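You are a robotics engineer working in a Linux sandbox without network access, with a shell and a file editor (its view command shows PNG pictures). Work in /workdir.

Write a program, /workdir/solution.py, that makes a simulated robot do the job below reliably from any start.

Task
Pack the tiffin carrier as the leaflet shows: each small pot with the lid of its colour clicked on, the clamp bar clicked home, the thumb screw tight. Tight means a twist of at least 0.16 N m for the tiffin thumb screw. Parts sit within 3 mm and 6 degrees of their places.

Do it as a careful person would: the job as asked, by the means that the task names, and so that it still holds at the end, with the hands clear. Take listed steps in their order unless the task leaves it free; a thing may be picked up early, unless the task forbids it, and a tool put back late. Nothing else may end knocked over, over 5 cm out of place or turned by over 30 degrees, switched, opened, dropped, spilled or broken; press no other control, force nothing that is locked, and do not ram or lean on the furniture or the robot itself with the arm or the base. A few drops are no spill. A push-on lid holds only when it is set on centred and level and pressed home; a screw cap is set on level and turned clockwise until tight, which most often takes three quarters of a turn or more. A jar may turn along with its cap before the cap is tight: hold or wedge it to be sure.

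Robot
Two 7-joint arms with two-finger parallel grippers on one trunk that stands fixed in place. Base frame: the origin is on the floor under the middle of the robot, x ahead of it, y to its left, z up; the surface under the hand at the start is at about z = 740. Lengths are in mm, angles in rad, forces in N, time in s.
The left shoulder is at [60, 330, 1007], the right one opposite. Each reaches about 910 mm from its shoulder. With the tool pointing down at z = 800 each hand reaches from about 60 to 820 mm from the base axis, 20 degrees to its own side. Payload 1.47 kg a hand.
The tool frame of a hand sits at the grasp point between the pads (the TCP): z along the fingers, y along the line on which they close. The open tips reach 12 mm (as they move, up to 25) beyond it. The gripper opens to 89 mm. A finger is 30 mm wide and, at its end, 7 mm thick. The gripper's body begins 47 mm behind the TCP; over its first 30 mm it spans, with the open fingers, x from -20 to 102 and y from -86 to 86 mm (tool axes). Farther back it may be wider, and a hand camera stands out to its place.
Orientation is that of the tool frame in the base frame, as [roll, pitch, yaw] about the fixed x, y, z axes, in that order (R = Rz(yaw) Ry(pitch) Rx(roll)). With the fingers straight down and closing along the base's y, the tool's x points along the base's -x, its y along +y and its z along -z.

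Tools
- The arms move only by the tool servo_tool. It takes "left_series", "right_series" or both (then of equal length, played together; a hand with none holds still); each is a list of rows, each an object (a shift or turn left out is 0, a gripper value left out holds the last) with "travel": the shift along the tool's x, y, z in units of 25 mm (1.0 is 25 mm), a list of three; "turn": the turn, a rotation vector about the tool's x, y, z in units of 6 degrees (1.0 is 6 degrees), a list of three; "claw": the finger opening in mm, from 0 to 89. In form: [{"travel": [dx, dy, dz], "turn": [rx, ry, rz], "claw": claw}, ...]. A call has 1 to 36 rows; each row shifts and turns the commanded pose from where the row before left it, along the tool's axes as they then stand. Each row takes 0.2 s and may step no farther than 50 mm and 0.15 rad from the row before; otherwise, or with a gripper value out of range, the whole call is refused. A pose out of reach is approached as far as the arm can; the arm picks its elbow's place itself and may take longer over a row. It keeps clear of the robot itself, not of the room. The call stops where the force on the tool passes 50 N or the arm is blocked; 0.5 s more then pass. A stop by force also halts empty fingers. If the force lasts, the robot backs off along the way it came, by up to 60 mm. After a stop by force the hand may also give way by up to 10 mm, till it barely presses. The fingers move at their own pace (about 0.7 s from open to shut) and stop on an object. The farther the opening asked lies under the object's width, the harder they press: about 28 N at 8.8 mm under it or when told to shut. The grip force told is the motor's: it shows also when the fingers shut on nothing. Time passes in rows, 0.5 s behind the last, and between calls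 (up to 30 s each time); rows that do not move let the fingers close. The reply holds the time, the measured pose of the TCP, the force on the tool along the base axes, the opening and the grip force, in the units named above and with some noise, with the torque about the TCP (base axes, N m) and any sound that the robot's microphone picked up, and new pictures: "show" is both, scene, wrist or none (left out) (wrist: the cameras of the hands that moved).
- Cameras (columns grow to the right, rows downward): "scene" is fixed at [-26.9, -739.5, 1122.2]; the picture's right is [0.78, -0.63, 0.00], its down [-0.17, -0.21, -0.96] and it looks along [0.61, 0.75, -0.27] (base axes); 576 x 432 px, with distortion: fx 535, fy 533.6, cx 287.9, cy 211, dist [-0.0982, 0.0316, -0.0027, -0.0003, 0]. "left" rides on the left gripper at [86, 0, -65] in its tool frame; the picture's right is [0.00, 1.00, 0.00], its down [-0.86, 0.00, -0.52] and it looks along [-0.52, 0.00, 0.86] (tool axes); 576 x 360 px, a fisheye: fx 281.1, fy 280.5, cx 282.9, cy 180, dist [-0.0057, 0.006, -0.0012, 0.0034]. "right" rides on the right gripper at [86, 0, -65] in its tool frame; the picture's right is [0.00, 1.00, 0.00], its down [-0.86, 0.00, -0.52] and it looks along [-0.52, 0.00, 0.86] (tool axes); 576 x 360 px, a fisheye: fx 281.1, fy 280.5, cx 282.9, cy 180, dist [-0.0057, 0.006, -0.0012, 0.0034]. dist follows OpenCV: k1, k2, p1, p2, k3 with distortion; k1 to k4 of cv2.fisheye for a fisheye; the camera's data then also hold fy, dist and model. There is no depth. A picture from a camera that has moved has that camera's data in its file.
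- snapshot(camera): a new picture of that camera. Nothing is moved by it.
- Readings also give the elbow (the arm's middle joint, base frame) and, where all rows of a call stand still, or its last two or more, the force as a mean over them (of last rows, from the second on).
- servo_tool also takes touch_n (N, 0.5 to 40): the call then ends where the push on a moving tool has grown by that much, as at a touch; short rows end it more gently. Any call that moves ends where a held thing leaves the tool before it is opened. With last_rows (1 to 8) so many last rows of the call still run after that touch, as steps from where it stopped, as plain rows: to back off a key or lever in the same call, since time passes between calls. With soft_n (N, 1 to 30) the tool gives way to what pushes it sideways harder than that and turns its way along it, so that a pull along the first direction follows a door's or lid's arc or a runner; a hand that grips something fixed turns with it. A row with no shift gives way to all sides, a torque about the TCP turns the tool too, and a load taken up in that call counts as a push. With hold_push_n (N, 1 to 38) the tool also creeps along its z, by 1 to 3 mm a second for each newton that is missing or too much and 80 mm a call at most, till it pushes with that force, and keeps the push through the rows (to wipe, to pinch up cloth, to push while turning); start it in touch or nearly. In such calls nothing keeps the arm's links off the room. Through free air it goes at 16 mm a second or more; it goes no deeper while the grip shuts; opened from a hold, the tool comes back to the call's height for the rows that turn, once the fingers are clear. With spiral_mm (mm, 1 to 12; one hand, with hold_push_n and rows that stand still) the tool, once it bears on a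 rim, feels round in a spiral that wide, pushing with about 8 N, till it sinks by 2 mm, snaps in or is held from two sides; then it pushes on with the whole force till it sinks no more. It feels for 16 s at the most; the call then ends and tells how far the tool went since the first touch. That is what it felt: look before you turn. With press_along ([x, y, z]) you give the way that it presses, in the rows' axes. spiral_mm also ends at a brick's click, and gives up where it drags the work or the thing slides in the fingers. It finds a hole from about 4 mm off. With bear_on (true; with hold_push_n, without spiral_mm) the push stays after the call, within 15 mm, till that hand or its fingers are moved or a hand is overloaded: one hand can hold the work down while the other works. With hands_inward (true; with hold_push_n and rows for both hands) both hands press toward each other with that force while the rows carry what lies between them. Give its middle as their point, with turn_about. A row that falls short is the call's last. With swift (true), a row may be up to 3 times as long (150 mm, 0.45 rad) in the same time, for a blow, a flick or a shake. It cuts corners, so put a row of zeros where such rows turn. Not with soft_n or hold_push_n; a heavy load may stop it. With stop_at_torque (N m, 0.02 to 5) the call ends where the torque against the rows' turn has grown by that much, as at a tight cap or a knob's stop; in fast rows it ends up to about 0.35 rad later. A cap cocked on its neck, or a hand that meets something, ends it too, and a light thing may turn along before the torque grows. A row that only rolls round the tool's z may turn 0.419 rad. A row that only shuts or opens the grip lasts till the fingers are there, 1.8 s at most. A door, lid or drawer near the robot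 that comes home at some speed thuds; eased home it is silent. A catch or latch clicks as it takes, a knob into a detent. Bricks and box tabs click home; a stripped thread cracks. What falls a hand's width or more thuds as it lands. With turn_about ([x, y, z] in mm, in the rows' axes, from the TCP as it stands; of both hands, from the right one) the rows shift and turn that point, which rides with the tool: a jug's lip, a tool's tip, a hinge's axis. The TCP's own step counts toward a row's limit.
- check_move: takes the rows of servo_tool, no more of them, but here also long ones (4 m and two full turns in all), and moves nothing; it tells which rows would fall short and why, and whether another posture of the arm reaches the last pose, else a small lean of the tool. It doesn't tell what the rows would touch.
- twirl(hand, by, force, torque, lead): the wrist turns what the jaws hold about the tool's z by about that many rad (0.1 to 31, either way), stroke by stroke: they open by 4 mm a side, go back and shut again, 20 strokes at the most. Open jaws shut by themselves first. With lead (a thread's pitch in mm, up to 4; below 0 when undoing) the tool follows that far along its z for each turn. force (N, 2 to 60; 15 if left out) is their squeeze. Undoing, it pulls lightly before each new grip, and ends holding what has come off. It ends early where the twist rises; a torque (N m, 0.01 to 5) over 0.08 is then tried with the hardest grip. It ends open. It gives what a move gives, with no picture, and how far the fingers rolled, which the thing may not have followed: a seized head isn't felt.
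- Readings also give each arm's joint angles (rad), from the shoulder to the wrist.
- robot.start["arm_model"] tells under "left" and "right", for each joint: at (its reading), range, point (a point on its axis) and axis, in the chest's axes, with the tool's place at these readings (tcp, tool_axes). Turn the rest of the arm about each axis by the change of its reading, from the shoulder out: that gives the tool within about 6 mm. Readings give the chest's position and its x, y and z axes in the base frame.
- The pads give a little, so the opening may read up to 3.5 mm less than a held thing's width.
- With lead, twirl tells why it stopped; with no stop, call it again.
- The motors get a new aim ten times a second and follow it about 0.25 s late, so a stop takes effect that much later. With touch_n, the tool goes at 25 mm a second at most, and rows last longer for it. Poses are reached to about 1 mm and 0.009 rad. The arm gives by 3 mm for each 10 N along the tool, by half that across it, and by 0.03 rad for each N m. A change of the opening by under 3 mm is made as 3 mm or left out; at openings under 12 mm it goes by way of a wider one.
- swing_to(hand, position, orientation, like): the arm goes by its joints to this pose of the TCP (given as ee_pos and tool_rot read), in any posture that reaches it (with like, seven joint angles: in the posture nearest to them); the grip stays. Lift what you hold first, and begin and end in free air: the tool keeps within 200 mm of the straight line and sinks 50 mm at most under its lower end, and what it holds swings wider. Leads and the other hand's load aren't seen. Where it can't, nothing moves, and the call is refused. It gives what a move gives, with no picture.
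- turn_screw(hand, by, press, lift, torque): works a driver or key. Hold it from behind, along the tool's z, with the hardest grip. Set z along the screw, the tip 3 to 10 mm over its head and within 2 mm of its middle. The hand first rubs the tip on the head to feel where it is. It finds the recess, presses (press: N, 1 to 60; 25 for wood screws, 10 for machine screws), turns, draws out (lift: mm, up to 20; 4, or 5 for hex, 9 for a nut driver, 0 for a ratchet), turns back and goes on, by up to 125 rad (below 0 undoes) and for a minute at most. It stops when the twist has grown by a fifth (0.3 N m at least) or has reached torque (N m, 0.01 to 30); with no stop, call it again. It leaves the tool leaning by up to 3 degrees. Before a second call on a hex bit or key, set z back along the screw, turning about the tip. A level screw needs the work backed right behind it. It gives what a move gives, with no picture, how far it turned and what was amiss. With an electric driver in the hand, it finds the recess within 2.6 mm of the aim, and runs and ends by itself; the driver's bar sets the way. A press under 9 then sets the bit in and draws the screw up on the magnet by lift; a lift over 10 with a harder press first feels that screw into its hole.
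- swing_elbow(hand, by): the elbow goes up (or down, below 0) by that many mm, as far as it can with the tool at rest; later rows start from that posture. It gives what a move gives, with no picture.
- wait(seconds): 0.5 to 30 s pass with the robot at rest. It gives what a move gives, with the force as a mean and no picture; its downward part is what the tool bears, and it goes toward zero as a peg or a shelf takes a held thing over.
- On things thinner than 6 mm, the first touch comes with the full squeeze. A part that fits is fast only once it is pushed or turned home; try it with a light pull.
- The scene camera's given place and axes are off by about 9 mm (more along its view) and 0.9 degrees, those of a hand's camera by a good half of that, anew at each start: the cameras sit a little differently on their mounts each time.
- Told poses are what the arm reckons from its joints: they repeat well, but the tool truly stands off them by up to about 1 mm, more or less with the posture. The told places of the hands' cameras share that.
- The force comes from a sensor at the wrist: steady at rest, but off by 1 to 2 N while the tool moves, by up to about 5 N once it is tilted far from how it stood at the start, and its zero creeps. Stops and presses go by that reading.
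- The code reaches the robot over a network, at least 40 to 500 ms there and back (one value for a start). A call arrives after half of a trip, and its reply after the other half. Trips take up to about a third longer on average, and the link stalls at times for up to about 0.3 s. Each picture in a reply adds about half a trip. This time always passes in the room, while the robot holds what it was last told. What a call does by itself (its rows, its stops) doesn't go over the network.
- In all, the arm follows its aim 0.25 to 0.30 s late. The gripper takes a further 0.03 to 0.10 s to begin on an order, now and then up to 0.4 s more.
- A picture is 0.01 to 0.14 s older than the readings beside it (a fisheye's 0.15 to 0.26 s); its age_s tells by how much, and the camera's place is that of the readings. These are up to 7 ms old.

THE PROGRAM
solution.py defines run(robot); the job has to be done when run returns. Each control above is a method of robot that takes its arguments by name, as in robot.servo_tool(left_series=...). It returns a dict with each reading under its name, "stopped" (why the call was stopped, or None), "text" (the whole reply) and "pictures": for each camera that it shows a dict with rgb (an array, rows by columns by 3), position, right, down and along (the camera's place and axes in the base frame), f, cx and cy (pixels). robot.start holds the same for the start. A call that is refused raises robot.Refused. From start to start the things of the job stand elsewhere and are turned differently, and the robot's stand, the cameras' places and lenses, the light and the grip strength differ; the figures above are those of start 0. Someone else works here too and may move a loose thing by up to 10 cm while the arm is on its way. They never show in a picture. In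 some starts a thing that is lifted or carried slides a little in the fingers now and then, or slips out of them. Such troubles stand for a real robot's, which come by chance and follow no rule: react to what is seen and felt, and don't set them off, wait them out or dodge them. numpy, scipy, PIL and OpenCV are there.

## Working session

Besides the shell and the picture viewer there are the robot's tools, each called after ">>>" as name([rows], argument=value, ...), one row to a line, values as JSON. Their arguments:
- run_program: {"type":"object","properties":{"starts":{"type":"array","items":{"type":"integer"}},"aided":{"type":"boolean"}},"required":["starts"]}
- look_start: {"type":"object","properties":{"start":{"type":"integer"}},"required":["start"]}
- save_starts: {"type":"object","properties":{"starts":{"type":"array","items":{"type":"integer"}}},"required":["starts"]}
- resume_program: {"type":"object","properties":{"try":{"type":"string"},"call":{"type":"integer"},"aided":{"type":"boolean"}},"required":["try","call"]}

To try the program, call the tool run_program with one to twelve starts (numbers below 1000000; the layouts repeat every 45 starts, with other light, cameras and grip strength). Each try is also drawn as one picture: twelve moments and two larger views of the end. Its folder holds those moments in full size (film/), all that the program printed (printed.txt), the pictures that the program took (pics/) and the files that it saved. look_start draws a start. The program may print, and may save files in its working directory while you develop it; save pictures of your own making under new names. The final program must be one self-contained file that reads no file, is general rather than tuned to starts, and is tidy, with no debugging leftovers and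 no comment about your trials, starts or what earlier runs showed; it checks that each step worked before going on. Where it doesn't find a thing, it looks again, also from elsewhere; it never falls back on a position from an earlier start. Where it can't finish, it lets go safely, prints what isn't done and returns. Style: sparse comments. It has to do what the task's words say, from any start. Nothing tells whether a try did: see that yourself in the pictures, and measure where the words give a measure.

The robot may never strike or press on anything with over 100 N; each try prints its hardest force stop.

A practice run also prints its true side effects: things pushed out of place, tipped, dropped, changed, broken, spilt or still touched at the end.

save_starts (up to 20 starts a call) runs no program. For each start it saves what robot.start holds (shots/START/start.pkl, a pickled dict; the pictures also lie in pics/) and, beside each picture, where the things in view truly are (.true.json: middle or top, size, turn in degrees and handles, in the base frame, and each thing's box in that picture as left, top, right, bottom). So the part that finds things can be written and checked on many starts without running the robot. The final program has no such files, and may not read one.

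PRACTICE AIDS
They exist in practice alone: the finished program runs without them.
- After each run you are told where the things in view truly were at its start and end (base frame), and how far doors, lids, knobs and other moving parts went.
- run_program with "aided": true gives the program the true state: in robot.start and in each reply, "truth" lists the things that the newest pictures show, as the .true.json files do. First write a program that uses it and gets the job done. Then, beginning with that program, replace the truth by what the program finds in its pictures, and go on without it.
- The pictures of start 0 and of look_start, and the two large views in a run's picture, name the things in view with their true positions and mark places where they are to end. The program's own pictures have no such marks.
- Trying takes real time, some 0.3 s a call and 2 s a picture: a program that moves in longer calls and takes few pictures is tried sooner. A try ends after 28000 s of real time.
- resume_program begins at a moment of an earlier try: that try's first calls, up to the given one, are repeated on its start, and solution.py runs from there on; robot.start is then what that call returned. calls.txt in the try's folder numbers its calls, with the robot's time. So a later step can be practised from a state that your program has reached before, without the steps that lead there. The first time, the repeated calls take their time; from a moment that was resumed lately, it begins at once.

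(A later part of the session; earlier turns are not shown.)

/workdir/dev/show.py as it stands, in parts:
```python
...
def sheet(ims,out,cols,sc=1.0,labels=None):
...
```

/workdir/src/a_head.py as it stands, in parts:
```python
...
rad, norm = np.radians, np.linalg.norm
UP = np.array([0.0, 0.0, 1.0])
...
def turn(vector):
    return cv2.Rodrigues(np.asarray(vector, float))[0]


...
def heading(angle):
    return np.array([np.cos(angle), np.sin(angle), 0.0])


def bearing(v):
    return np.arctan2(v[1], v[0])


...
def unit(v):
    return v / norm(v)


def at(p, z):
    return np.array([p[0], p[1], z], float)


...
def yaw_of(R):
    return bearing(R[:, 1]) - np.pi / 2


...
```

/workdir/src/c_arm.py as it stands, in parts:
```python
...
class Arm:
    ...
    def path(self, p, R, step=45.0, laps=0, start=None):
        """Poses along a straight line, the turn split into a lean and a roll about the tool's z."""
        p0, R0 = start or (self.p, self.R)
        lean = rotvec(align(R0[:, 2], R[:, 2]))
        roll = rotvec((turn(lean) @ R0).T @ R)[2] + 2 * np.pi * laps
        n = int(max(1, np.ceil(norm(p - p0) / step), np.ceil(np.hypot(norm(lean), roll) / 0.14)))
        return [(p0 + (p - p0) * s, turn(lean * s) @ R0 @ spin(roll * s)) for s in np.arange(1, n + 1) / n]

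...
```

View /workdir/dev/a.png

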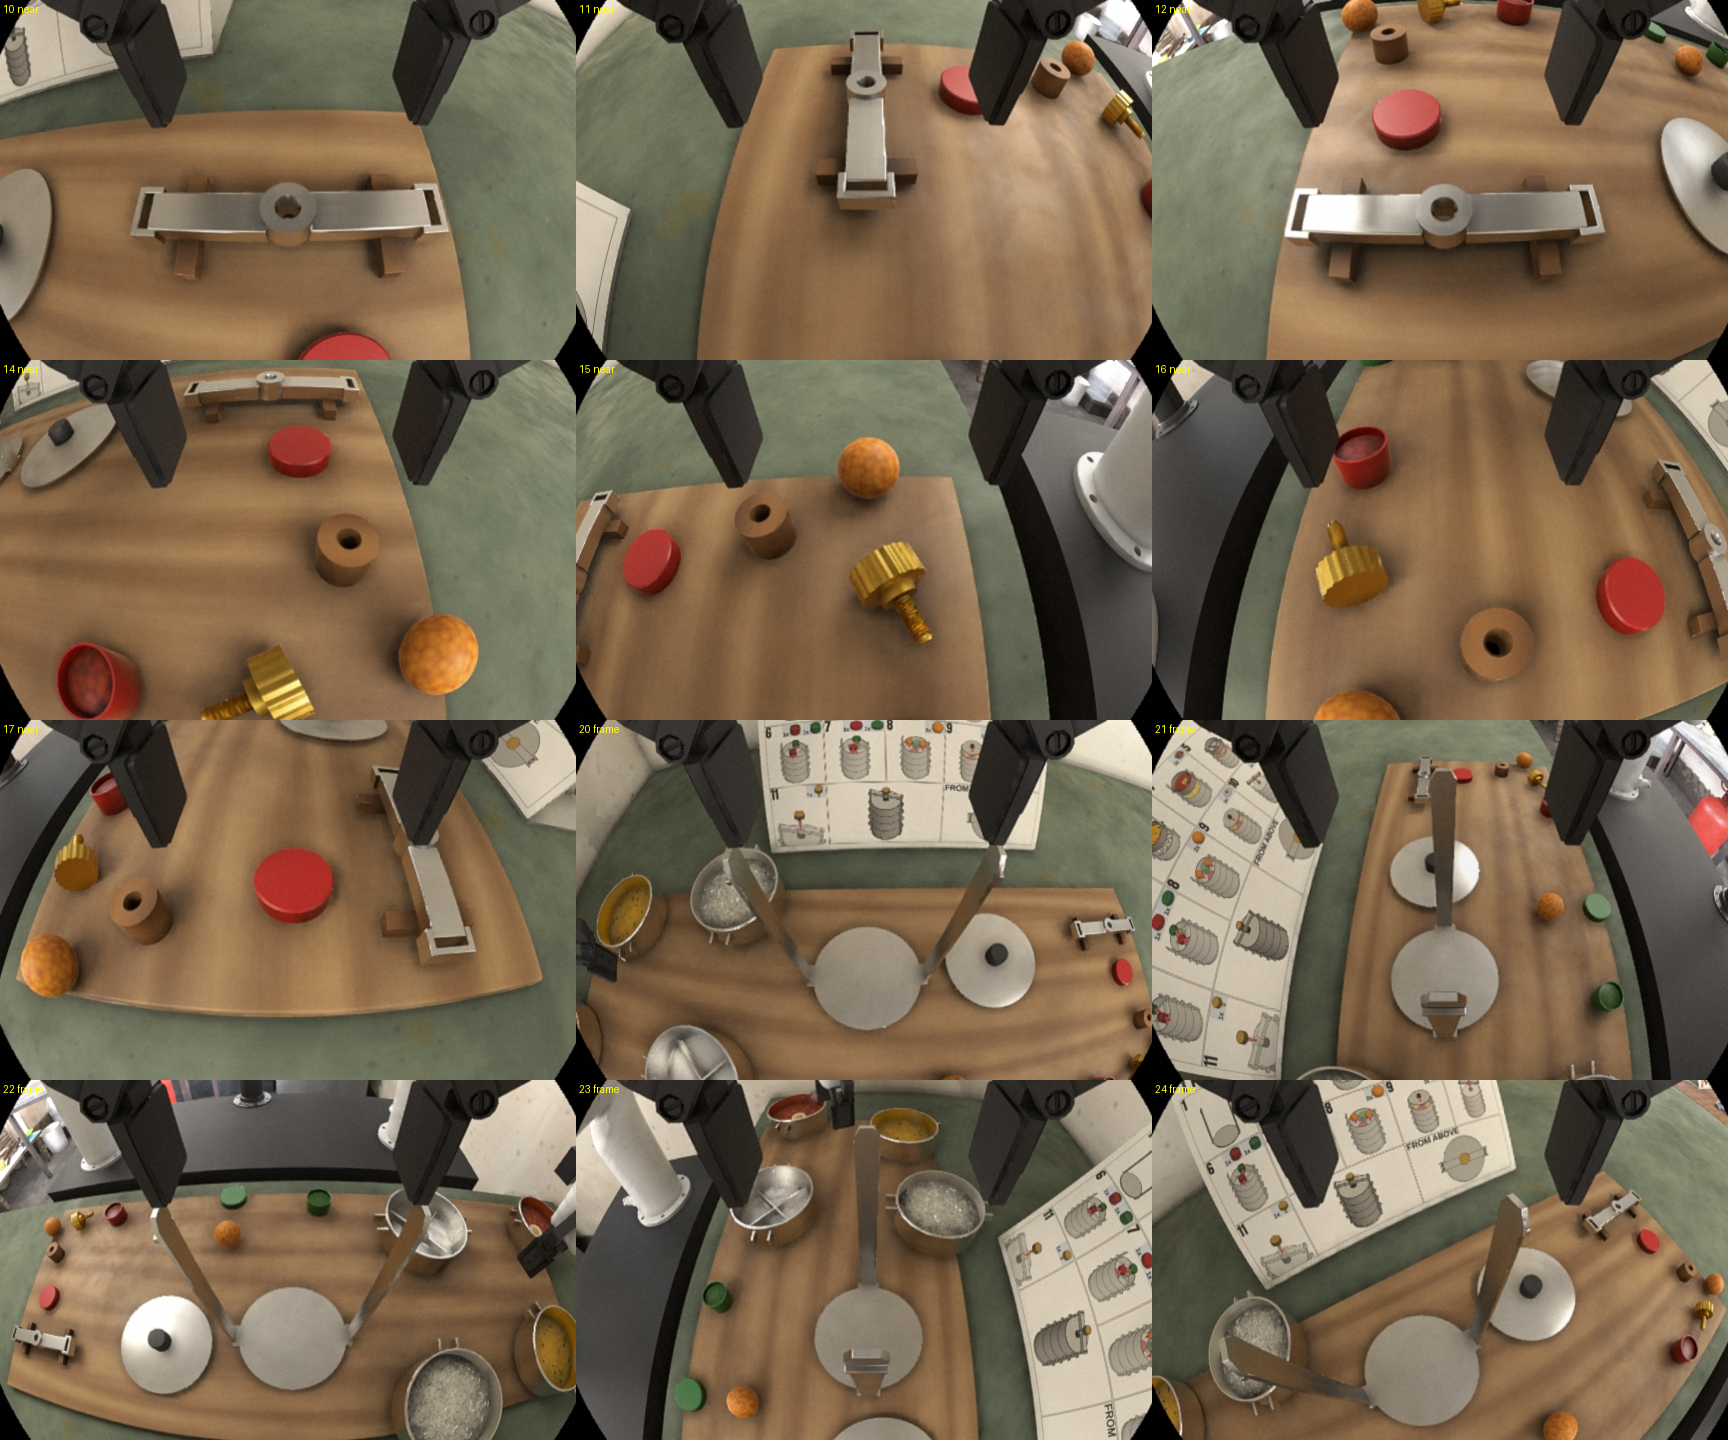

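```bash
cd /workdir; cat > src/d_view.py <<'E'


# ---------------------------------------------------------------- pictures

class View:
    """A hand camera's picture; its place is corrected by the arm's current mount estimate."""

    def __init__(self, picture, arm):
        self.arm = arm
        self.rgb = cv2.GaussianBlur(picture['rgb'].astype(np.float32), (0, 0), 0.6)
        self.told_at = np.array(picture['position'], float)
        self.told_axes = Rotation.from_matrix(np.array([picture[k] for k in ('right', 'down', 'along')]).T).as_matrix()
        self.focal = np.array([picture['f'], picture.get('fy', picture['f'])])
        self.middle = np.array([picture['cx'], picture['cy']])
        self.dist = np.r_[np.array(picture['dist'], float)[:4][::-1], 1.0]

    @property
    def eye(self):
        return self.told_at + self.told_axes @ self.arm.mount[3:6]

    @property
    def axes(self):
        return self.told_axes @ turn(self.arm.mount[:3])

    def project(self, points):
        d = (np.asarray(points, float) - self.eye) @ self.axes
        r = np.hypot(d[..., 0], d[..., 1]) + 1e-9
        angle = np.arctan2(r, d[..., 2])
        stretch = angle * np.polyval(self.dist, np.minimum(angle, 1.3) ** 2) / r * (1 + self.arm.mount[6])
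        return d[..., :2] * stretch[..., None] * self.focal + self.middle

    def ray(self, pixels):
        m = (np.asarray(pixels, float) - self.middle) / self.focal / (1 + self.arm.mount[6])
        r = norm(m, axis=-1) + 1e-9
        angle = r
        for _ in range(4):
            angle = r / np.polyval(self.dist, angle ** 2)
        return np.concatenate([m * (np.sin(angle) / r)[..., None], np.cos(angle)[..., None]], -1) @ self.axes.T

    def hit(self, pixels, z):
        d = self.ray(pixels)
        return self.eye + d * ((z - self.eye[2]) / d[..., 2])[..., None]


def sample(image, pixels):
    flat = np.asarray(pixels, np.float32).reshape(pixels.shape[0], -1, 2)
    values = cv2.remap(image, flat[..., 0], flat[..., 1], cv2.INTER_LINEAR, borderValue=0)
    return values.reshape(pixels.shape[:-1] + image.shape[2:])
E
cat > dev/geo1.py <<'E'
import pickle,sys,types
exec(open('src/a_head.py').read()); exec(open('src/d_view.py').read())
sys.path.insert(0,'dev'); from show import sheet
np.set_printoptions(precision=3,suppress=True,linewidth=200)
S=pickle.load(open('runs/005_start1/shots.pkl','rb'))
arms={s:types.SimpleNamespace(mount=np.zeros(7)) for s in('left','right')}
V=[View(s['pic'],arms[s['side']]) for s in S]
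def ring(c,r,z,n=72):
    a=np.arange(n)*2*np.pi/n
    return np.c_[c[0]+r*np.cos(a),c[1]+r*np.sin(a),np.full(n,z)]
def plan(v,c,half,z,k=4):
    g=np.arange(-half,half,1/k)
    X,Y=np.meshgrid(g,g)
    P=np.stack([c[0]-Y,c[1]-X,np.full_like(X,z)],-1)
    uv=v.project(P).astype(np.float32)
    return cv2.remap(v.raw,uv[...,0],uv[...,1],cv2.INTER_CUBIC)
for v,s in zip(V,S): v.raw=s['pic']['rgb']
E
cat > dev/geo2.py <<'E'
exec(open('dev/geo1.py').read())
for s in S[:12:3]:
    v=View(s['pic'],arms[s['side']]); print(s['side'],s['R'].T@(v.told_at-s['p']),(s['R'].T@v.told_axes).ravel())
# feature bundle adjustment, for measuring only
sift=cv2.SIFT_create(contrastThreshold=0.02)
for side in arms:
    idx=[i for i,s in enumerate(S) if s['side']==side]
    F={}
    for i in idx:
        g=cv2.cvtColor(V[i].raw,cv2.COLOR_RGB2GRAY); g=cv2.resize(g,None,fx=2,fy=2,interpolation=cv2.INTER_CUBIC)
        k,d=sift.detectAndCompute(g,None); F[i]=((np.array([p.pt for p in k])-0.25+0.5)/2-0.5,d)
    M=[]
    for a in idx:
        for b in idx:
            if a>=b: continue
            m=cv2.BFMatcher().knnMatch(F[a][1],F[b][1],k=2)
            m=[x[0] for x in m if x[0].distance<0.75*x[1].distance]
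            if not m: continue
            pa=F[a][0][[x.queryIdx for x in m]]; pb=F[b][0][[x.trainIdx for x in m]]
            ok=norm(pa-pb,axis=1)>8
            M.append((a,b,pa[ok],pb[ok]))
    def res(x):
        arms[side].mount=x*np.array([.01]*3+[5]*3+[.01]); out=[]
        for a,b,pa,pb in M:
            ra,rb=V[a].ray(pa),V[b].ray(pb); t=unit(V[b].eye-V[a].eye)
            e=np.cross(ra,rb)@t
            out.append(281*e/np.sqrt(norm(np.cross(ra,t),axis=1)**2+norm(np.cross(rb,t),axis=1)**2))
        return np.concatenate(out)
    x=np.zeros(7)
    for fs in(5,2,.7,.4): x=least_squares(lambda x:np.r_[res(x),x*.1],x,loss='cauchy',f_scale=fs).x
    r=res(x); print(side,arms[side].mount*[57.3,57.3,57.3,1,1,1,100],len(r),(abs(r)<1).sum(),np.median(abs(r[abs(r)<2])))
pickle.dump({s:a.mount for s,a in arms.items()},open('dev/mount1.pkl','wb'))
E
python3 dev/geo2.py
```

```text
left [ 85.047  -0.089 -64.446] [ 0.    -0.856 -0.517  1.     0.     0.     0.    -0.517  0.856]
left [ 86.389   1.122 -64.199] [ 0.    -0.856 -0.517  1.     0.    -0.001  0.001 -0.517  0.856]
right [ 86.797   0.369 -63.934] [ 0.001 -0.856 -0.517  1.     0.001  0.     0.    -0.517  0.856]
right [ 86.945  -0.615 -64.131] [ 0.    -0.856 -0.517  1.     0.     0.001 -0.    -0.517  0.856]
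left [       0.081        0.          -0.002        0.          -0.003 -2815447.279  2156103.918] 4341 4341 0.005100934802687722
right [-0.085 -0.083  0.496 -0.577  9.147 -5.856 -0.001] 8316 2267 0.2142240684268252
```

```bash
cd /workdir; cat > dev/geo3.py <<'E'
exec(open('dev/geo1.py').read())
for side in arms:
    I=[i for i,s in enumerate(S) if s['side']==side]
    A=np.vstack([np.c_[S[i]['R'],np.eye(3)[:,:2]] for i in I]); b=np.concatenate([V[i].told_at-S[i]['p'] for i in I])
    x=np.linalg.lstsq(A,b,rcond=None)[0]; print(side,x)
    for i in I: print(i,S[i]['p'],int(np.degrees(yaw_of(S[i]['R']))),V[i].told_at-S[i]['p']-S[i]['R']@np.array([86,0,-65.]))
E
python3 dev/geo3.py
```

```text
left [ 86.301   0.068 -64.378   1.007   0.577]
0 [400.1 399.  960.6] 44 [ 0.739  0.606 -0.557]
1 [400.  400.5 960. ] -225 [ 1.099  0.337 -0.472]
2 [400.2 401.3 960.2] -134 [ 1.179  0.688 -0.672]
3 [399.4 400.1 960.2] -60 [ 0.78   0.895 -0.8  ]
4 [399.5 400.6 849.2] -159 [ 1.159  0.738 -0.369]
25 [319.8 265.2 839.8] -269 [ 1.142  0.3   -0.8  ]
26 [319.3 265.1 839.4] -180 [ 1.432  0.528 -0.372]
27 [340.8 265.3 840. ] -89 [ 1.251  0.97  -0.927]
28 [520.3 249.  839.8] -269 [ 0.845  0.098 -0.799]
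29 [511.9 433.3 839.6] -180 [ 1.401  0.391 -0.4  ]
30 [309.6 512.1 839.4] -90 [ 1.038  0.729 -0.671]
right [ 86.256   0.027 -64.118   0.866   0.159]
5 [ 380.1 -150.7  959.5] -44 [ 0.783  0.347 -1.172]
6 [ 380.4 -149.3  959.3] -134 [ 0.823  0.297 -1.069]
7 [ 380.  -150.   960.4] -225 [ 1.007  0.113 -0.628]
8 [ 380.1 -150.5  960.5] 60 [ 0.759 -0.156 -1.155]
9 [ 380.  -150.3  850.2] -200 [ 1.099  0.245 -0.871]
10 [ 520.  -255.9  815.3] 0 [ 0.47   0.295 -0.772]
11 [ 485.2 -214.7  815.1] -89 [ 0.679  0.631 -0.972]
12 [ 449.7 -254.8  814.9] -180 [ 1.3   0.21 -0.9 ]
13 [ 485.3 -300.5  814.9] -269 [ 0.866 -0.143 -0.655]
14 [ 359.9 -269.6  815.2] 0 [ 0.653  0.459 -0.996]
15 [ 289.5 -299.1  815.3] -89 [ 0.914  0.141 -0.755]
16 [ 320.7 -230.5  815.1] 89 [ 0.745 -0.271 -0.828]
17 [ 415.7 -275.3  814.9] 89 [ 0.845 -0.171 -0.928]
18 [ 329.8 -164.7  814.6] -199 [ 1.082 -0.06  -0.871]
19 [328.9   8.6 815.8] -99 [ 0.976  0.433 -0.972]
20 [451.3  89.6 988.8] 0 [ 0.64   0.047 -1.   ]
21 [450.4  90.1 991. ] -89 [ 1.187  0.472 -1.128]
22 [450.   90.1 989.7] -180 [ 0.931  0.075 -0.572]
23 [449.8  90.1 989.4] -269 [ 0.89  -0.171 -0.528]
24 [470.4  50.4 980.5] -30 [ 0.768  0.296 -0.871]
```

```bash
cd /workdir; cat > src/d_view.py <<'E'


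# ---------------------------------------------------------------- pictures

CAMERA_AT = np.array([86.3, 0.0, -64.2])
CAMERA_AXES = np.array([[0, 1, 0], [-0.856, 0, -0.517], [-0.517, 0, 0.856]]).T
OPPONENT = np.array([[0.58, 0.58, 0.58], [1.4, -1.4, 0], [0.8, 0.8, -1.6]], np.float32).T


def sample(image, pixels):
    flat = np.asarray(pixels, np.float32).reshape(pixels.shape[0], -1, 2)
    values = cv2.remap(image, flat[..., 0], flat[..., 1], cv2.INTER_LINEAR, borderValue=0)
    return values.reshape(pixels.shape[:-1] + image.shape[2:])


class View:
    """A hand camera's picture; its place follows from the tool's pose and the arm's mount estimate."""

    def __init__(self, picture, arm):
        self.arm, self.p, self.width = arm, arm.p, arm.width
        self.rgb = cv2.GaussianBlur(picture['rgb'].astype(np.float32), (0, 0), 0.6)
        self.colour = self.rgb @ OPPONENT
        told = np.array([picture[k] for k in ('right', 'down', 'along')]).T
        self.told_axes = Rotation.from_matrix(told).as_matrix()
        self.R = Rotation.from_matrix(told @ CAMERA_AXES.T).as_matrix()
        self.focal = np.array([picture['f'], picture.get('fy', picture['f'])])
        self.middle = np.array([picture['cx'], picture['cy']])
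        self.dist = np.r_[np.array(picture['dist'], float)[:4][::-1], 1.0]
        self.clear = self.clear_pixels()

    @property
    def eye(self):
        return self.p + self.R @ (CAMERA_AT + self.arm.mount[3:6])

    @property
    def axes(self):
        return self.told_axes @ turn(self.arm.mount[:3])

    def project(self, points):
        d = (np.asarray(points, float) - self.eye) @ self.axes
        r = np.hypot(d[..., 0], d[..., 1]) + 1e-9
        angle = np.arctan2(r, d[..., 2])
        stretch = angle * np.polyval(self.dist, np.minimum(angle, 1.3) ** 2) / r * (1 + self.arm.mount[6])
        return d[..., :2] * stretch[..., None] * self.focal + self.middle

    def ray(self, pixels):
        m = (np.asarray(pixels, float) - self.middle) / self.focal / (1 + self.arm.mount[6])
        r = norm(m, axis=-1) + 1e-9
        angle = r
        for _ in range(4):
            angle = r / np.polyval(self.dist, angle ** 2)
        return np.concatenate([m * (np.sin(angle) / r)[..., None], np.cos(angle)[..., None]], -1) @ self.axes.T

    def hit(self, pixels, z):
        d = self.ray(pixels)
        return self.eye + d * ((z - self.eye[2]) / d[..., 2])[..., None]

    def clear_pixels(self):
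        """Where the picture shows the room rather than the fingers or the lens's dark corners."""
        rows, columns = self.rgb.shape[:2]
        clear = np.zeros((rows, columns), np.uint8)
        cv2.circle(clear, tuple(self.middle.astype(int).tolist()), 280, 1, -1)
        clear[[0, 1, -2, -1]] = clear[:, [0, 1, -2, -1]] = 0
        half, tip = self.width / 2, tip_depth(self.width)
        margin = 1.0 if self.arm.mount.any() else 5.0
        for side in (-1, 1):
            pad = [(x * (15 + margin), side * (half + y), tip + z) for x in (-1, 1)
                   for y, z in ((-margin, margin), (7 + margin, margin), (-margin, -40), (12 + margin, -40))]
            link = [(x * (16 + margin), side * y, z) for x in (-1, 1)
                    for y, z in ((half, tip - 38), (half + 32, tip - 38), (half + 40, tip - 52), (0, -55), (50, -75))]
            for part in (pad, link):
                outline = cv2.convexHull(self.project(self.p + np.array(part) @ self.R.T).astype(np.int32))
                cv2.fillConvexPoly(clear, outline, 0)
        return clear.astype(np.float32)

    def seek(self, points, tangents, kind, reach):
        """The edge nearest to each point of a curve: its pixel, the curve's normal and the edge's strength."""
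        pixels = self.project(points)
        along = self.project(points + tangents * 0.1) - pixels
        along /= norm(along, axis=1, keepdims=True) + 1e-9
        normal = along[:, ::-1] * [1, -1]
        offsets = np.arange(-reach - 2, reach + 2.1, 0.5)
        grid = pixels[:, None] + normal[:, None] * offsets[:, None]
        profile = sum(sample(self.colour, grid + along[:, None] * k) for k in (-1, 0, 1)) / 3
        if kind == 'ridge':
            light = profile[..., 0]
            response = light[:, 4:-4] - 0.7 * np.maximum(light[:, :-8], light[:, 8:]) \
                - 0.3 * np.minimum(light[:, :-8], light[:, 8:])
        else:
            change = profile[:, 5:-3] - profile[:, 3:-5]
            response = norm(change * ([0.3, 1, 1] if kind == 'hue' else [1, 1, 1]), axis=2)
        offsets = offsets[4:-4]
        peaks = (response[:, 1:-1] >= response[:, :-2]) & (response[:, 1:-1] > response[:, 2:])
        merit = response[:, 1:-1] * peaks * np.exp(-0.7 * (offsets[1:-1] / reach) ** 2)
        best, row = merit.argmax(1) + 1, np.arange(len(points))
        low, top, high = (response[row, best + k] for k in (-1, 0, 1))
        shift = offsets[best] + 0.25 * np.clip((high - low) / np.maximum(2 * top - low - high, 1e-6), -1, 1)
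        found = pixels + normal * shift[:, None]
        seen = sample(self.clear, np.stack([pixels, found], 1)).min(1) > 0.99
        strength = np.where(merit.max(1) > 0, np.clip(top / 12, 0, 1), 0)
        return found[seen], normal[seen], strength[seen], seen


# ---------------------------------------------------------------- outlines
# A shape gives its visible curves (points, tangents, kind of edge) for an eye in the thing's own frame.

def arc(radius, z, kind, middle=0.0, half=np.pi, spacing=2.5):
    angles = middle + np.linspace(-half, half, int(max(6, 2 * half * radius / spacing)), endpoint=False)
    cos, sin = np.cos(angles), np.sin(angles)
    return np.c_[radius * cos, radius * sin, np.full(len(cos), z)], np.c_[-sin, cos, 0 * cos], kind


def line(a, b, kind='step', spacing=2.5):
    a, b = np.array(a, float), np.array(b, float)
    s = np.linspace(0.1, 0.9, int(max(2, norm(b - a) / spacing)))[:, None]
    return a + (b - a) * s, np.tile(unit(b - a), (len(s), 1)), kind


def drum(eye, radius, bottom, top, kind, crease=False):
    """The silhouette of a cylinder."""
    towards, half = bearing(eye), np.arccos(min(1, radius / max(norm(eye[:2]), 1e-6)))
    spacing = min(2.5, radius / 10)
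    curves = [arc(radius, z, kind, towards + np.pi, np.pi - half, spacing) for z, faces in
              ((top, eye[2] > top), (bottom, eye[2] < bottom)) if faces]
    if half > 0.1:
        curves += [arc(radius, z, kind, towards, half, spacing) for z, faces in
                   ((top, eye[2] > top), (bottom, eye[2] < bottom)) if crease or not faces]
        curves += [line(at(radius * heading(towards + a), bottom), at(radius * heading(towards + a), top), kind, spacing)
                   for a in (-half, half)]
    return curves


def residuals(marks, R, p):
    return np.concatenate([((view.project(p + points @ R.T) - found) * normal).sum(1) * weight
                           for view, points, found, normal, weight in marks])


class Fit:
    """A shape's pose, fitted to the edges in some views. free: which of x, y, z, roll, pitch, yaw may change."""

    def __init__(self, views, shape, p, R=None, free='xy', reaches=(8, 4, 2.5, 2)):
        self.p, self.R = np.array(p, float), np.eye(3) if R is None else R
        self.score, self.count, self.marks = 0.0, 0, []
        index = ['xyzabc'.index(letter) for letter in free]
        for reach in reaches:
            self.marks = self.gather(views, shape, reach)
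            self.count = sum(len(mark[1]) for mark in self.marks)
            if self.count < 12:
                self.score = 0.0
                return
            x = least_squares(lambda x: np.r_[residuals(self.marks, *self.moved(index, x)), x * 0.05],
                              np.zeros(len(index)), loss='cauchy', f_scale=reach / 4, max_nfev=12).x
            self.R, self.p = self.moved(index, x)
            weight = np.concatenate([mark[4] for mark in self.marks])
            self.score = np.mean(weight * (np.abs(residuals(self.marks, self.R, self.p)) < 0.9 * weight))

    def moved(self, index, x):
        change = np.zeros(6)
        change[index] = x
        return turn(change[3:] / 50) @ self.R, self.p + change[:3]

    def gather(self, views, shape, reach):
        marks = []
        for view in views:
            for points, tangents, kind in shape(self.R.T @ (view.eye - self.p)):
                found, normal, weight, seen = view.seek(self.p + points @ self.R.T, tangents @ self.R.T, kind, reach)
                if seen.any():
                    marks.append((view, points[seen], found, normal, weight))
        merged = []
        for view in views:
            own = [mark[1:] for mark in marks if mark[0] is view]
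            if own:
                merged.append((view, *map(np.concatenate, zip(*own))))
        return merged
E
cat >> src/a_head.py <<'E'


def tip_depth(opening):
    """How far the finger tips reach beyond the TCP."""
    return float(np.interp(opening, [0, 20, 34, 42, 60, 75, 89], [24.4, 25.1, 24.6, 23.8, 21.0, 17.3, 12.2]))
E
cat > dev/geo1.py <<'E'
import pickle,sys,types
exec(open('src/a_head.py').read()); exec(open('src/d_view.py').read())
sys.path.insert(0,'dev'); from show import sheet
np.set_printoptions(precision=2,suppress=True,linewidth=200)
arms={s:types.SimpleNamespace(mount=np.zeros(7)) for s in('left','right')}
def load(path):
    S=pickle.load(open(path,'rb')); V=[]
    for s in S:
        a=arms[s['side']]; a.p=s['p']; a.width=s['w']
        v=View(s['pic'],a); v.raw=s['pic']['rgb']; V.append(v)
    return S,V
def plan(v,c,half,z,k=4,grid=10,R=np.eye(3)):
    hx,hy=(half,half) if np.isscalar(half) else half
    X,Y=np.meshgrid(np.arange(-hx,hx,1/k),np.arange(-hy,hy,1/k))
    P=at(c,z)+np.stack([-Y,-X,0*X],-1)@R.T
    uv=v.project(P).astype(np.float32)
    im=cv2.remap(v.raw,uv[...,0],uv[...,1],cv2.INTER_CUBIC)
    if grid:
        for g in range(-200,201,grid):
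            for h in range(-200,201,grid):
                cv2.circle(im,(int((g+hx)*k),int((h+hy)*k)),2 if g==0 or h==0 else 1,(0,255,255),-1)
    return im
def overlay(v,shape,R,p,k=3,marks=None,box=None):
    cs=shape(R.T@(v.eye-p)); uv=np.vstack([v.project(p+c[0]@R.T) for c in cs])
    im=cv2.resize(v.raw,None,fx=k,fy=k,interpolation=cv2.INTER_CUBIC)
    for u in uv: cv2.circle(im,tuple(((u+.5)*k-.5).round().astype(int).tolist()),1,(0,255,255),-1)
    if box:
        c=((uv.min(0)+uv.max(0))/2*k).astype(int); im=np.pad(im,((box,box),(box,box),(0,0))); c=np.clip(c,0,[576*k,360*k])+box
        im=im[c[1]-box//2:c[1]+box//2,c[0]-box//2:c[0]+box//2]
    return im[::-1,::-1].copy()
E
cat > dev/geo2.py <<'E'
exec(open('dev/geo1.py').read())
S,V=load('runs/005_start1/shots.pkl')
def calib(side,things,free_dims=False):
    a=arms[side]
    for it,reach in enumerate((8,4,2.5,2,2)):
        marks=[]
        for t in things:
            ms=[]
            for i in t['views']:
                f=Fit([V[i]],t['shape'],t['p'],reaches=(reach,) if it>1 else (8,4,2))
                if f.score>0.4 and f.count>30: ms+=f.marks
                if it==4: print(t['name'],i,f.p,round(f.score,2),f.count)
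            marks.append(ms)
        sc=np.array([.01]*3+[5]*3+[.01])
        def res(x):
            a.mount=x[:7]*sc
            out=[x[:7]*1]
            for k,(t,ms) in enumerate(zip(things,marks)):
                d=x[7+4*k:11+4*k]
                out+=[residuals([(m[0],m[1]*[1+d[3]/100,1+d[3]/100,1],*m[2:]) for m in ms],np.eye(3),t['p']+d[:3]),[d[2]*3]]
            return np.concatenate(out)
        x=least_squares(res,np.r_[a.mount/sc,np.zeros(4*len(things))],loss='cauchy',f_scale=.7).x; r=res(x)
        for k,t in enumerate(things): t['p'][:2]+=x[7+4*k:9+4*k]
        print(side,a.mount*[57.3,57.3,57.3,1,1,1,100],np.median(abs(r)),x[7:].reshape(-1,4)[:,2:].ravel())
tin=lambda e:[arc(58,0,'ridge')]
T=lambda n,s,p,v:dict(name=n,shape=s,p=np.array(p,float),views=v)
calib('left',[T('div',tin,[320,265,797],[0,1,2,3,4,25,26,27]),T('rice',tin,[543,249,797],[0,1,2,3,4,28]),T('dal',tin,[512,433,797],[0,1,2,3,4,29]),T('egg',tin,[310,513,797],[0,1,2,3,4,30])])
lid=lambda e:drum(e,20,0,11.5,'hue')
disc=lambda e:[arc(58,0,'step')]
calib('right',[T('rl',lid,[417,-276,752],[5,6,7,8,9,12,14,15,16,17]),T('gl',lid,[247,6,752],[5,6,7,8,9,19,21,22,23]),T('fr',disc,[450,90,757],[5,6,7,8,20,21,22,23,24]),T('lid',disc,[463,-56,760],[5,6,7,8,20,21,22,24])])
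pickle.dump({s:a.mount for s,a in arms.items()},open('dev/mount1.pkl','wb'))
E
python3 dev/geo2.py
```

```text
left [-0.47  0.4  -0.46  2.07 -1.42  0.63 -0.01] 0.16111240720949369 [ 0.11 -1.59 -0.37 -0.7   0.23 -1.63 -0.17 -1.13]
left [-0.49  0.42 -0.48  2.13 -1.46  0.83  0.01] 0.16971144640570116 [ 0.03 -1.58 -0.53 -0.75  0.09 -1.66 -0.05 -1.41]
left [-0.42  0.41 -0.48  1.7  -1.43  0.84 -0.11] 0.17293239311006764 [ 0.08 -1.47 -0.32 -0.87  0.17 -1.53 -0.07 -1.21]
left [-0.34  0.38 -0.46  0.87 -1.29  1.41 -0.49] 0.15545830172293165 [ 0.01 -1.26 -0.03 -1.01  0.13 -1.28 -0.06 -0.94]
div 0 [319.71 264.53 797.  ] 1.0 35
div 1 [319.23 265.12 797.  ] 0.61 145
div 2 [319.47 264.5  797.  ] 0.83 145
div 3 [320.29 264.1  797.  ] 0.77 115
div 4 [320.85 264.35 797.  ] 1.0 55
div 25 [320.72 264.97 797.  ] 0.36 121
div 26 [321.1  264.95 797.  ] 0.4 121
div 27 [319.53 265.16 797.  ] 0.45 123
rice 0 [543.57 248.22 797.  ] 0.78 145
rice 1 [543.15 248.76 797.  ] 0.0 0
rice 2 [543.21 248.26 797.  ] 0.9 145
rice 3 [543.16 248.44 797.  ] 0.89 145
rice 4 [543.33 249.93 797.  ] 0.79 42
rice 28 [543.88 248.63 797.  ] 0.47 123
dal 0 [512.85 432.48 797.  ] 0.79 135
dal 1 [513.06 432.85 797.  ] 0.59 145
dal 2 [512.98 433.67 797.  ] 0.93 83
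dal 3 [512.44 432.6  797.  ] 0.72 145
dal 4 [512.7  433.32 797.  ] 0.74 61
dal 29 [512.73 433.04 797.  ] 0.4 121
egg 0 [309.92 513.61 797.  ] 1.0 145
egg 1 [310.24 513.58 797.  ] 0.98 145
egg 2 [309.49 512.95 797.  ] 0.76 145
egg 3 [309.87 514.04 797.  ] 1.0 44
egg 4 [309.41 512.37 797.  ] 1.0 83
egg 30 [310.57 513.24 797.  ] 0.57 121
left [-0.4   0.38 -0.45  1.21 -1.32  1.34 -0.43] 0.15550035360662004 [ 0.05 -1.31 -0.06 -0.92  0.17 -1.22 -0.08 -0.83]
right [-0.04 -0.01  0.48 -4.84 -0.79  2.39  0.15] 0.119267085698626 [ 0.45 -3.13 -0.06 -3.92  1.31  0.07 -1.11  1.12]
right [-0.04 -0.01  0.48 -4.78 -0.79  2.3   0.18] 0.11790830389134421 [ 0.49 -3.12 -0.05 -3.91  1.32  0.09 -1.11  1.14]
right [-0.03 -0.02  0.48 -4.87 -0.78  2.36  0.14] 0.12027581876856687 [ 0.51 -3.18 -0.05 -3.8   1.34  0.08 -1.07  1.15]
right [-0.03 -0.02  0.48 -4.95 -0.8   2.47  0.1 ] 0.11352411764186887 [ 0.41 -3.   -0.06 -3.75  1.34  0.08 -1.08  1.15]
rl 5 [ 417.41 -275.43  752.  ] 0.64 72
rl 6 [ 417.6 -275.5  752. ] 0.6 72
rl 7 [ 417.62 -276.31  752.  ] 0.76 29
rl 8 [ 416.7  -275.22  752.  ] 0.62 72
rl 9 [ 417.43 -275.63  752.  ] 0.54 72
rl 12 [ 416.39 -275.81  752.  ] 0.58 71
rl 14 [ 417.73 -275.59  752.  ] 0.53 72
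rl 15 [ 417.88 -275.83  752.  ] 0.74 72
rl 16 [ 417.19 -275.84  752.  ] 0.46 72
rl 17 [ 417.3  -275.01  752.  ] 0.5 72
gl 5 [246.95   6.16 752.  ] 0.0 0
gl 6 [246.53   6.   752.  ] 0.89 72
gl 7 [246.89   6.55 752.  ] 0.88 72
gl 8 [246.36   6.99 752.  ] 0.76 72
gl 9 [247.11   7.38 752.  ] 0.98 32
gl 19 [246.61   5.54 752.  ] 0.74 43
gl 21 [246.54   5.89 752.  ] 0.85 71
gl 22 [246.34   5.96 752.  ] 0.89 72
gl 23 [246.85   6.31 752.  ] 0.9 72
fr 5 [450.95  91.09 757.  ] 0.71 70
fr 6 [449.99  90.43 757.  ] 0.0 0
fr 7 [450.27  91.56 757.  ] 0.84 108
fr 8 [450.54  91.96 757.  ] 0.9 145
fr 20 [450.14  90.36 757.  ] 0.92 145
fr 21 [449.87  90.17 757.  ] 0.89 145
fr 22 [449.69  90.48 757.  ] 0.93 145
fr 23 [450.17  90.75 757.  ] 0.89 145
fr 24 [450.23  90.41 757.  ] 0.92 145
lid 5 [462.32 -55.82 760.  ] 1.0 145
lid 6 [462.71 -56.2  760.  ] 1.0 58
lid 7 [463.06 -56.33 760.  ] 1.0 145
lid 8 [462.61 -56.32 760.  ] 1.0 145
lid 20 [462.44 -55.06 760.  ] 0.83 145
lid 21 [463.09 -54.39 760.  ] 0.86 145
lid 22 [463.51 -54.77 760.  ] 1.0 145
lid 24 [462.46 -55.06 760.  ] 0.79 145
right [-0.03 -0.02  0.48 -4.95 -0.8   2.46  0.11] 0.11230294397891566 [ 0.4  -2.99 -0.06 -3.75  1.33  0.08 -1.08  1.15]
```

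```bash
cd /workdir; cat > dev/geo3.py <<'E'
exec(open('dev/geo1.py').read())
S,V=load('runs/005_start1/shots.pkl')
for s,m in pickle.load(open('dev/mount1.pkl','rb')).items(): arms[s].mount=m
def side(v,c,u,half,k=8):
    # vertical plane through c along u
    X,Y=np.meshgrid(np.arange(-half[0],half[0],1/k),np.arange(-half[1],half[1],1/k))
    P=np.array(c)+X[...,None]*np.array(u)-Y[...,None]*UP
    uv=v.project(P).astype(np.float32); im=cv2.remap(v.raw,uv[...,0],uv[...,1],cv2.INTER_CUBIC)
    for g in range(-100,101,5):
        for h in range(-100,101,5): cv2.circle(im,(int((g+half[0])*k),int((h+half[1])*k)),2 if g==0 or h==0 else 1,(0,255,255),-1)
    return im
ims=[plan(V[10],[485.2,-254.7],(80,20),776,10),plan(V[12],[485.2,-254.7],(80,20),776,10),plan(V[26],[320,265],(80,20),792,10),plan(V[25],[320,265],(80,20),792,10)]
im=np.vstack(ims); cv2.imwrite('dev/a.png',im[...,::-1])
ims=[side(V[21],[450,90+65,945],[1,0,0],(20,25)),side(V[23],[450,90-65,945],[1,0,0],(20,25)),side(V[23],[450,90+61,945],[1,0,0],(20,25)),side(V[20],[442,90-63,945],[0,-1,0],(20,25)),side(V[22],[458,90+63,945],[0,-1,0],(20,25)),side(V[24],[442,90-63,945],[0,-1,0],(20,25)),
 side(V[10],[473,-255,770],[0,-1,0],(20,25)),side(V[10],[473,-195,770],[0,-1,0],(20,25)),side(V[11],[485,-186.5,770],[1,0,0],(20,25)),side(V[25],[320,265-59,785],[1,0,0],(20,25)),side(V[25],[320,265-71,785],[1,0,0],(20,25)),side(V[27],[320,265+71,785],[1,0,0],(20,25))]
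sheet(ims,'dev/b.png',6)
E
python3 dev/geo3.py
```

```text
(no output)
```

View /workdir/dev/a.png

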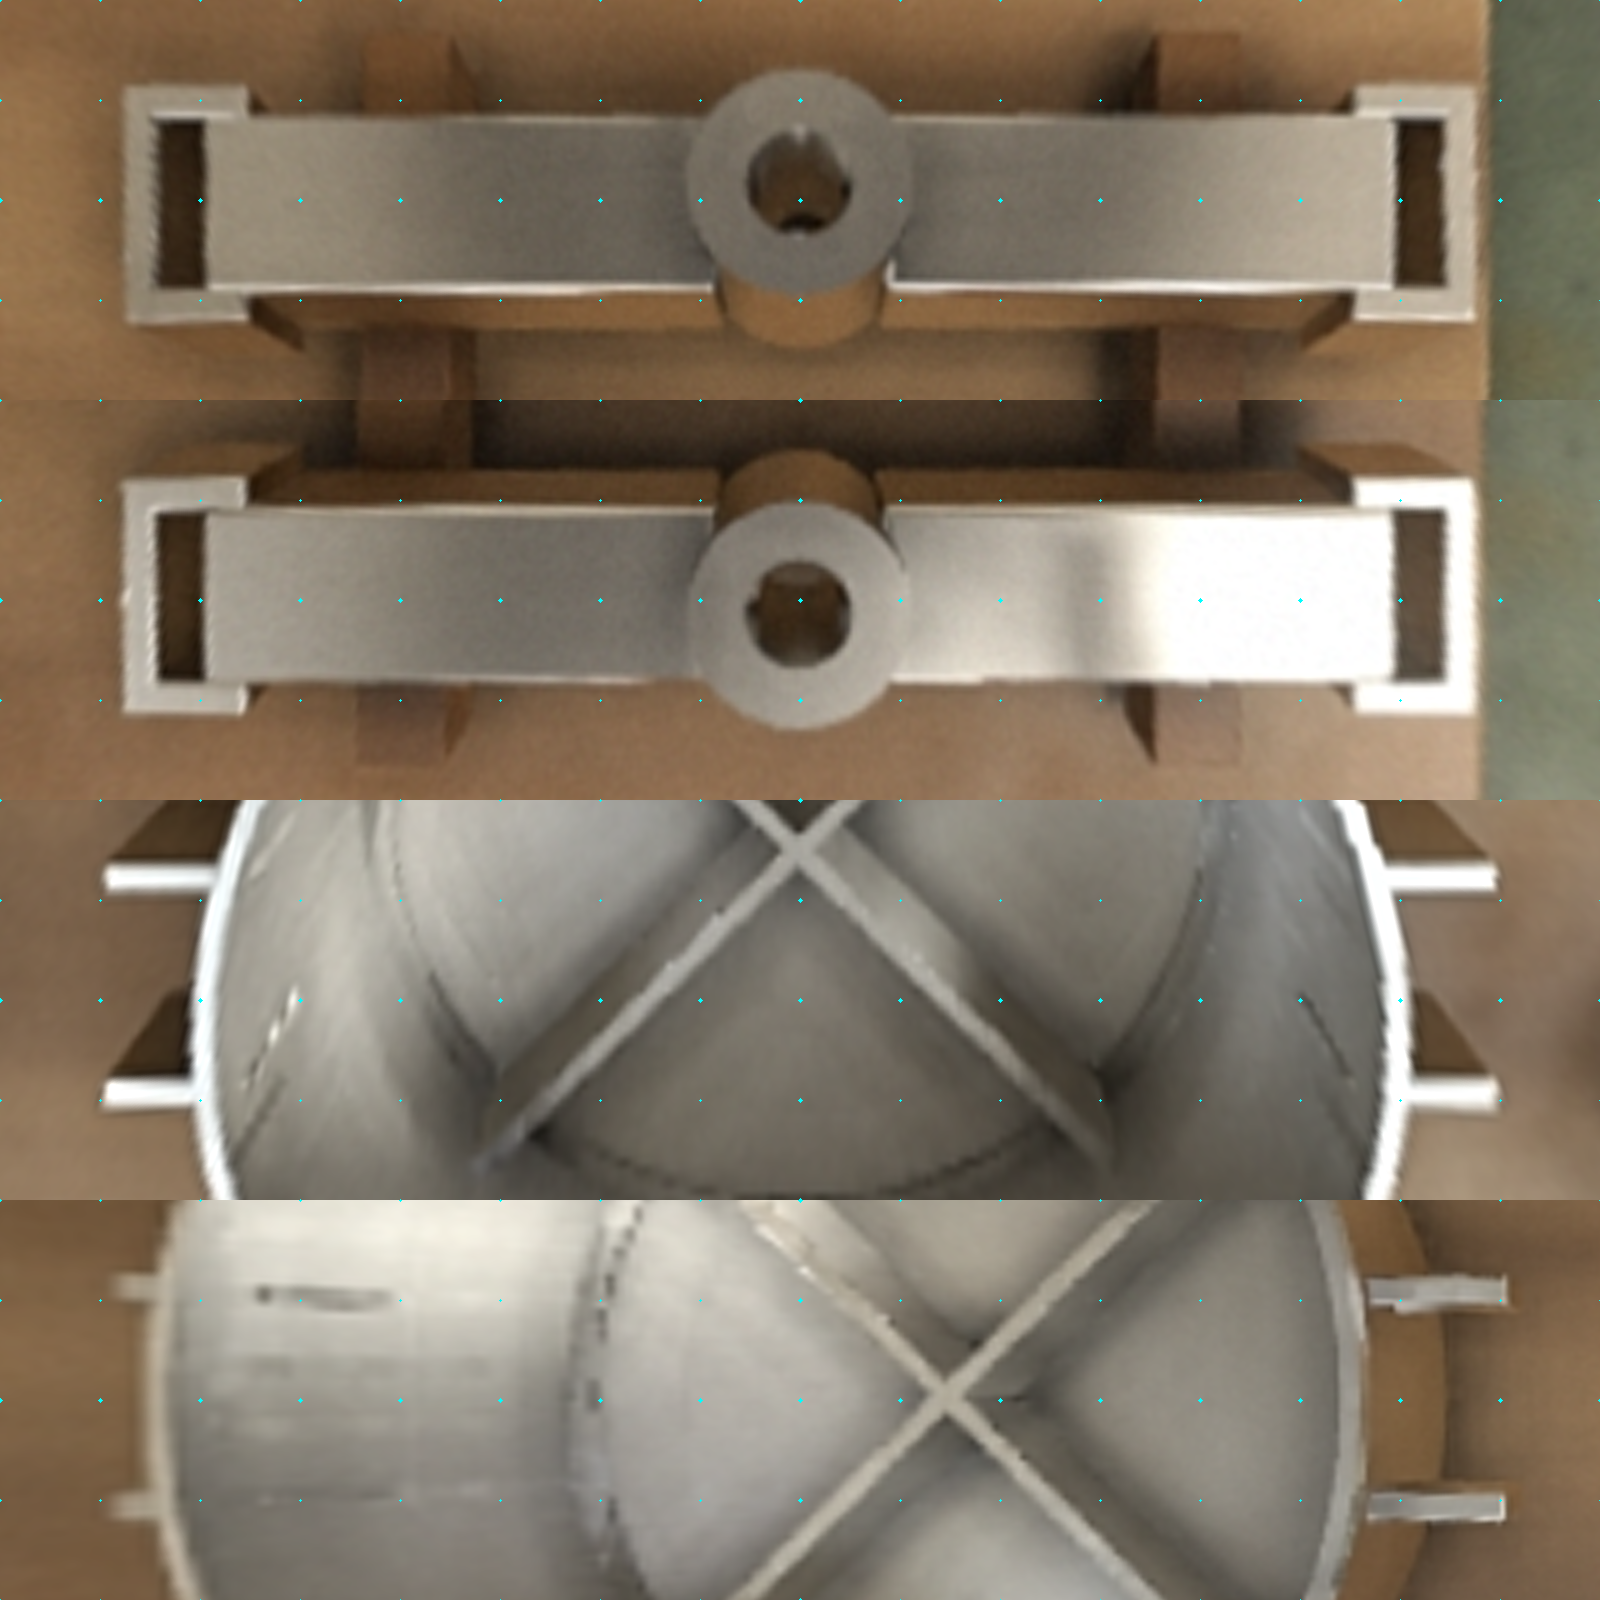

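View /workdir/dev/b.png

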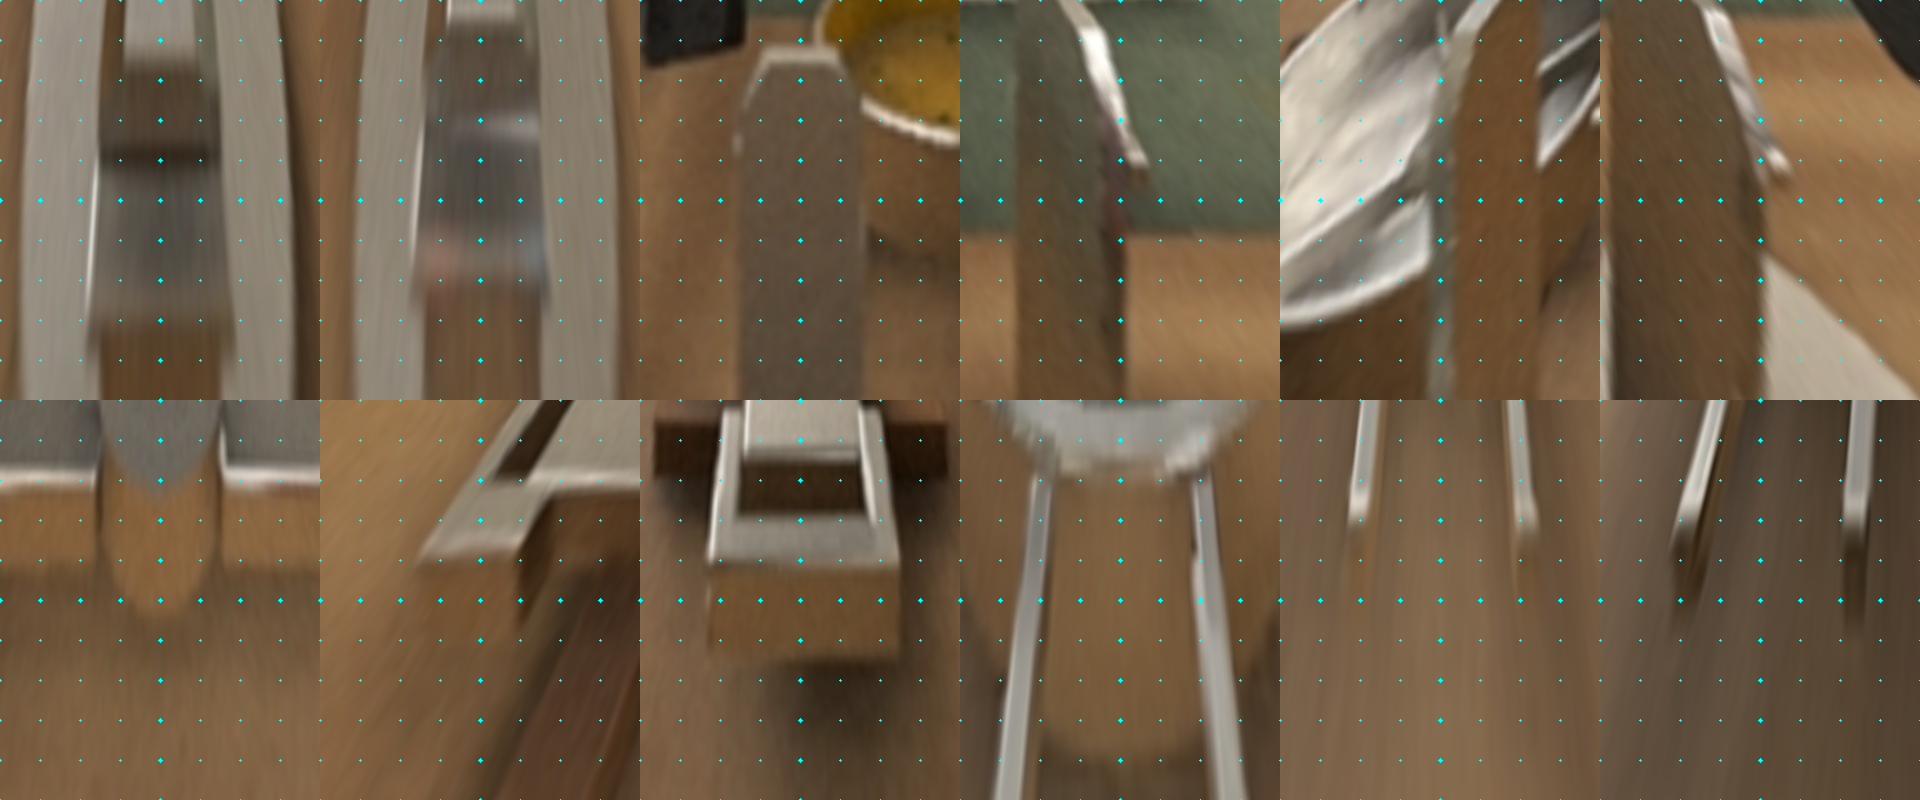

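```bash
cd /workdir; cat > dev/leaf.py <<'E'
exec(open('dev/geo1.py').read())
import json
from PIL import Image
arms['left'].mount=pickle.load(open('dev/mount1.pkl','rb'))['left']
def ld(n):
    j=json.load(open(f'runs/004_start1/pics/{n}_left.json')); j['rgb']=np.array(Image.open(f'runs/004_start1/pics/{n}_left.png').convert('RGB'))
    a=arms['left']; R=np.array([j[k] for k in('right','down','along')]).T@CAMERA_AXES.T
    a.p=np.array(j['position'])-R@CAMERA_AT; a.width=89
    v=View(j,a); v.raw=j['rgb']; return v
V=[ld(n) for n in('012','014','016')]
sift=cv2.SIFT_create()
F=[sift.detectAndCompute(cv2.resize(cv2.cvtColor(v.raw,cv2.COLOR_RGB2GRAY),None,fx=2,fy=2),None) for v in V]
P=[]
for a,b in((1,2),):
    m=[x[0] for x in cv2.BFMatcher().knnMatch(F[a][1],F[b][1],k=2) if x[0].distance<.7*x[1].distance]
    pa=np.array([F[a][0][x.queryIdx].pt for x in m])/2-.25; pb=np.array([F[b][0][x.trainIdx].pt for x in m])/2-.25
    for ra,rb in zip(V[a].ray(pa),V[b].ray(pb)):
        t,r,_,_=np.linalg.lstsq(np.c_[ra,-rb],V[b].eye-V[a].eye,rcond=None)
        if len(r) and r[0]<2 and 60<t[0]<400: P.append(V[a].eye+ra*t[0])
P=np.array(P)
c=least_squares(lambda c:P[:,0]-c[0]-c[1]*(P[:,1]-50)-c[2]*(P[:,2]-870),[720,0,.6],loss='cauchy').x; print(len(P),c)
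n=unit(np.array([1,-c[1],-c[2]])); u=unit(np.cross(n,UP)); w=np.cross(u,n); o=np.array([c[0],50,870])
ims=[]
for v,px in zip(V,[(305,222),(312,222),(297,222)]):
    r=v.ray(np.array([575-px[0],359-px[1]],float)); q=v.eye+r*((o-v.eye)@n)/(r@n)
    k=12
    X,Y=np.meshgrid(np.arange(-25,25,1/k),np.arange(-40,40,1/k))
    uv=v.project(q+X[...,None]*u-Y[...,None]*w).astype(np.float32); ims.append(cv2.remap(v.raw,uv[...,0],uv[...,1],cv2.INTER_CUBIC))
im=np.hstack(ims)
for x in range(0,1800,50):
    for y in range(0,960,50): cv2.circle(im,(x,y),1,(0,0,255),-1)
cv2.imwrite('dev/a.png',im[...,::-1])
E
python3 dev/leaf.py
```

```text
168 [720.25  -0.     0.58]
```

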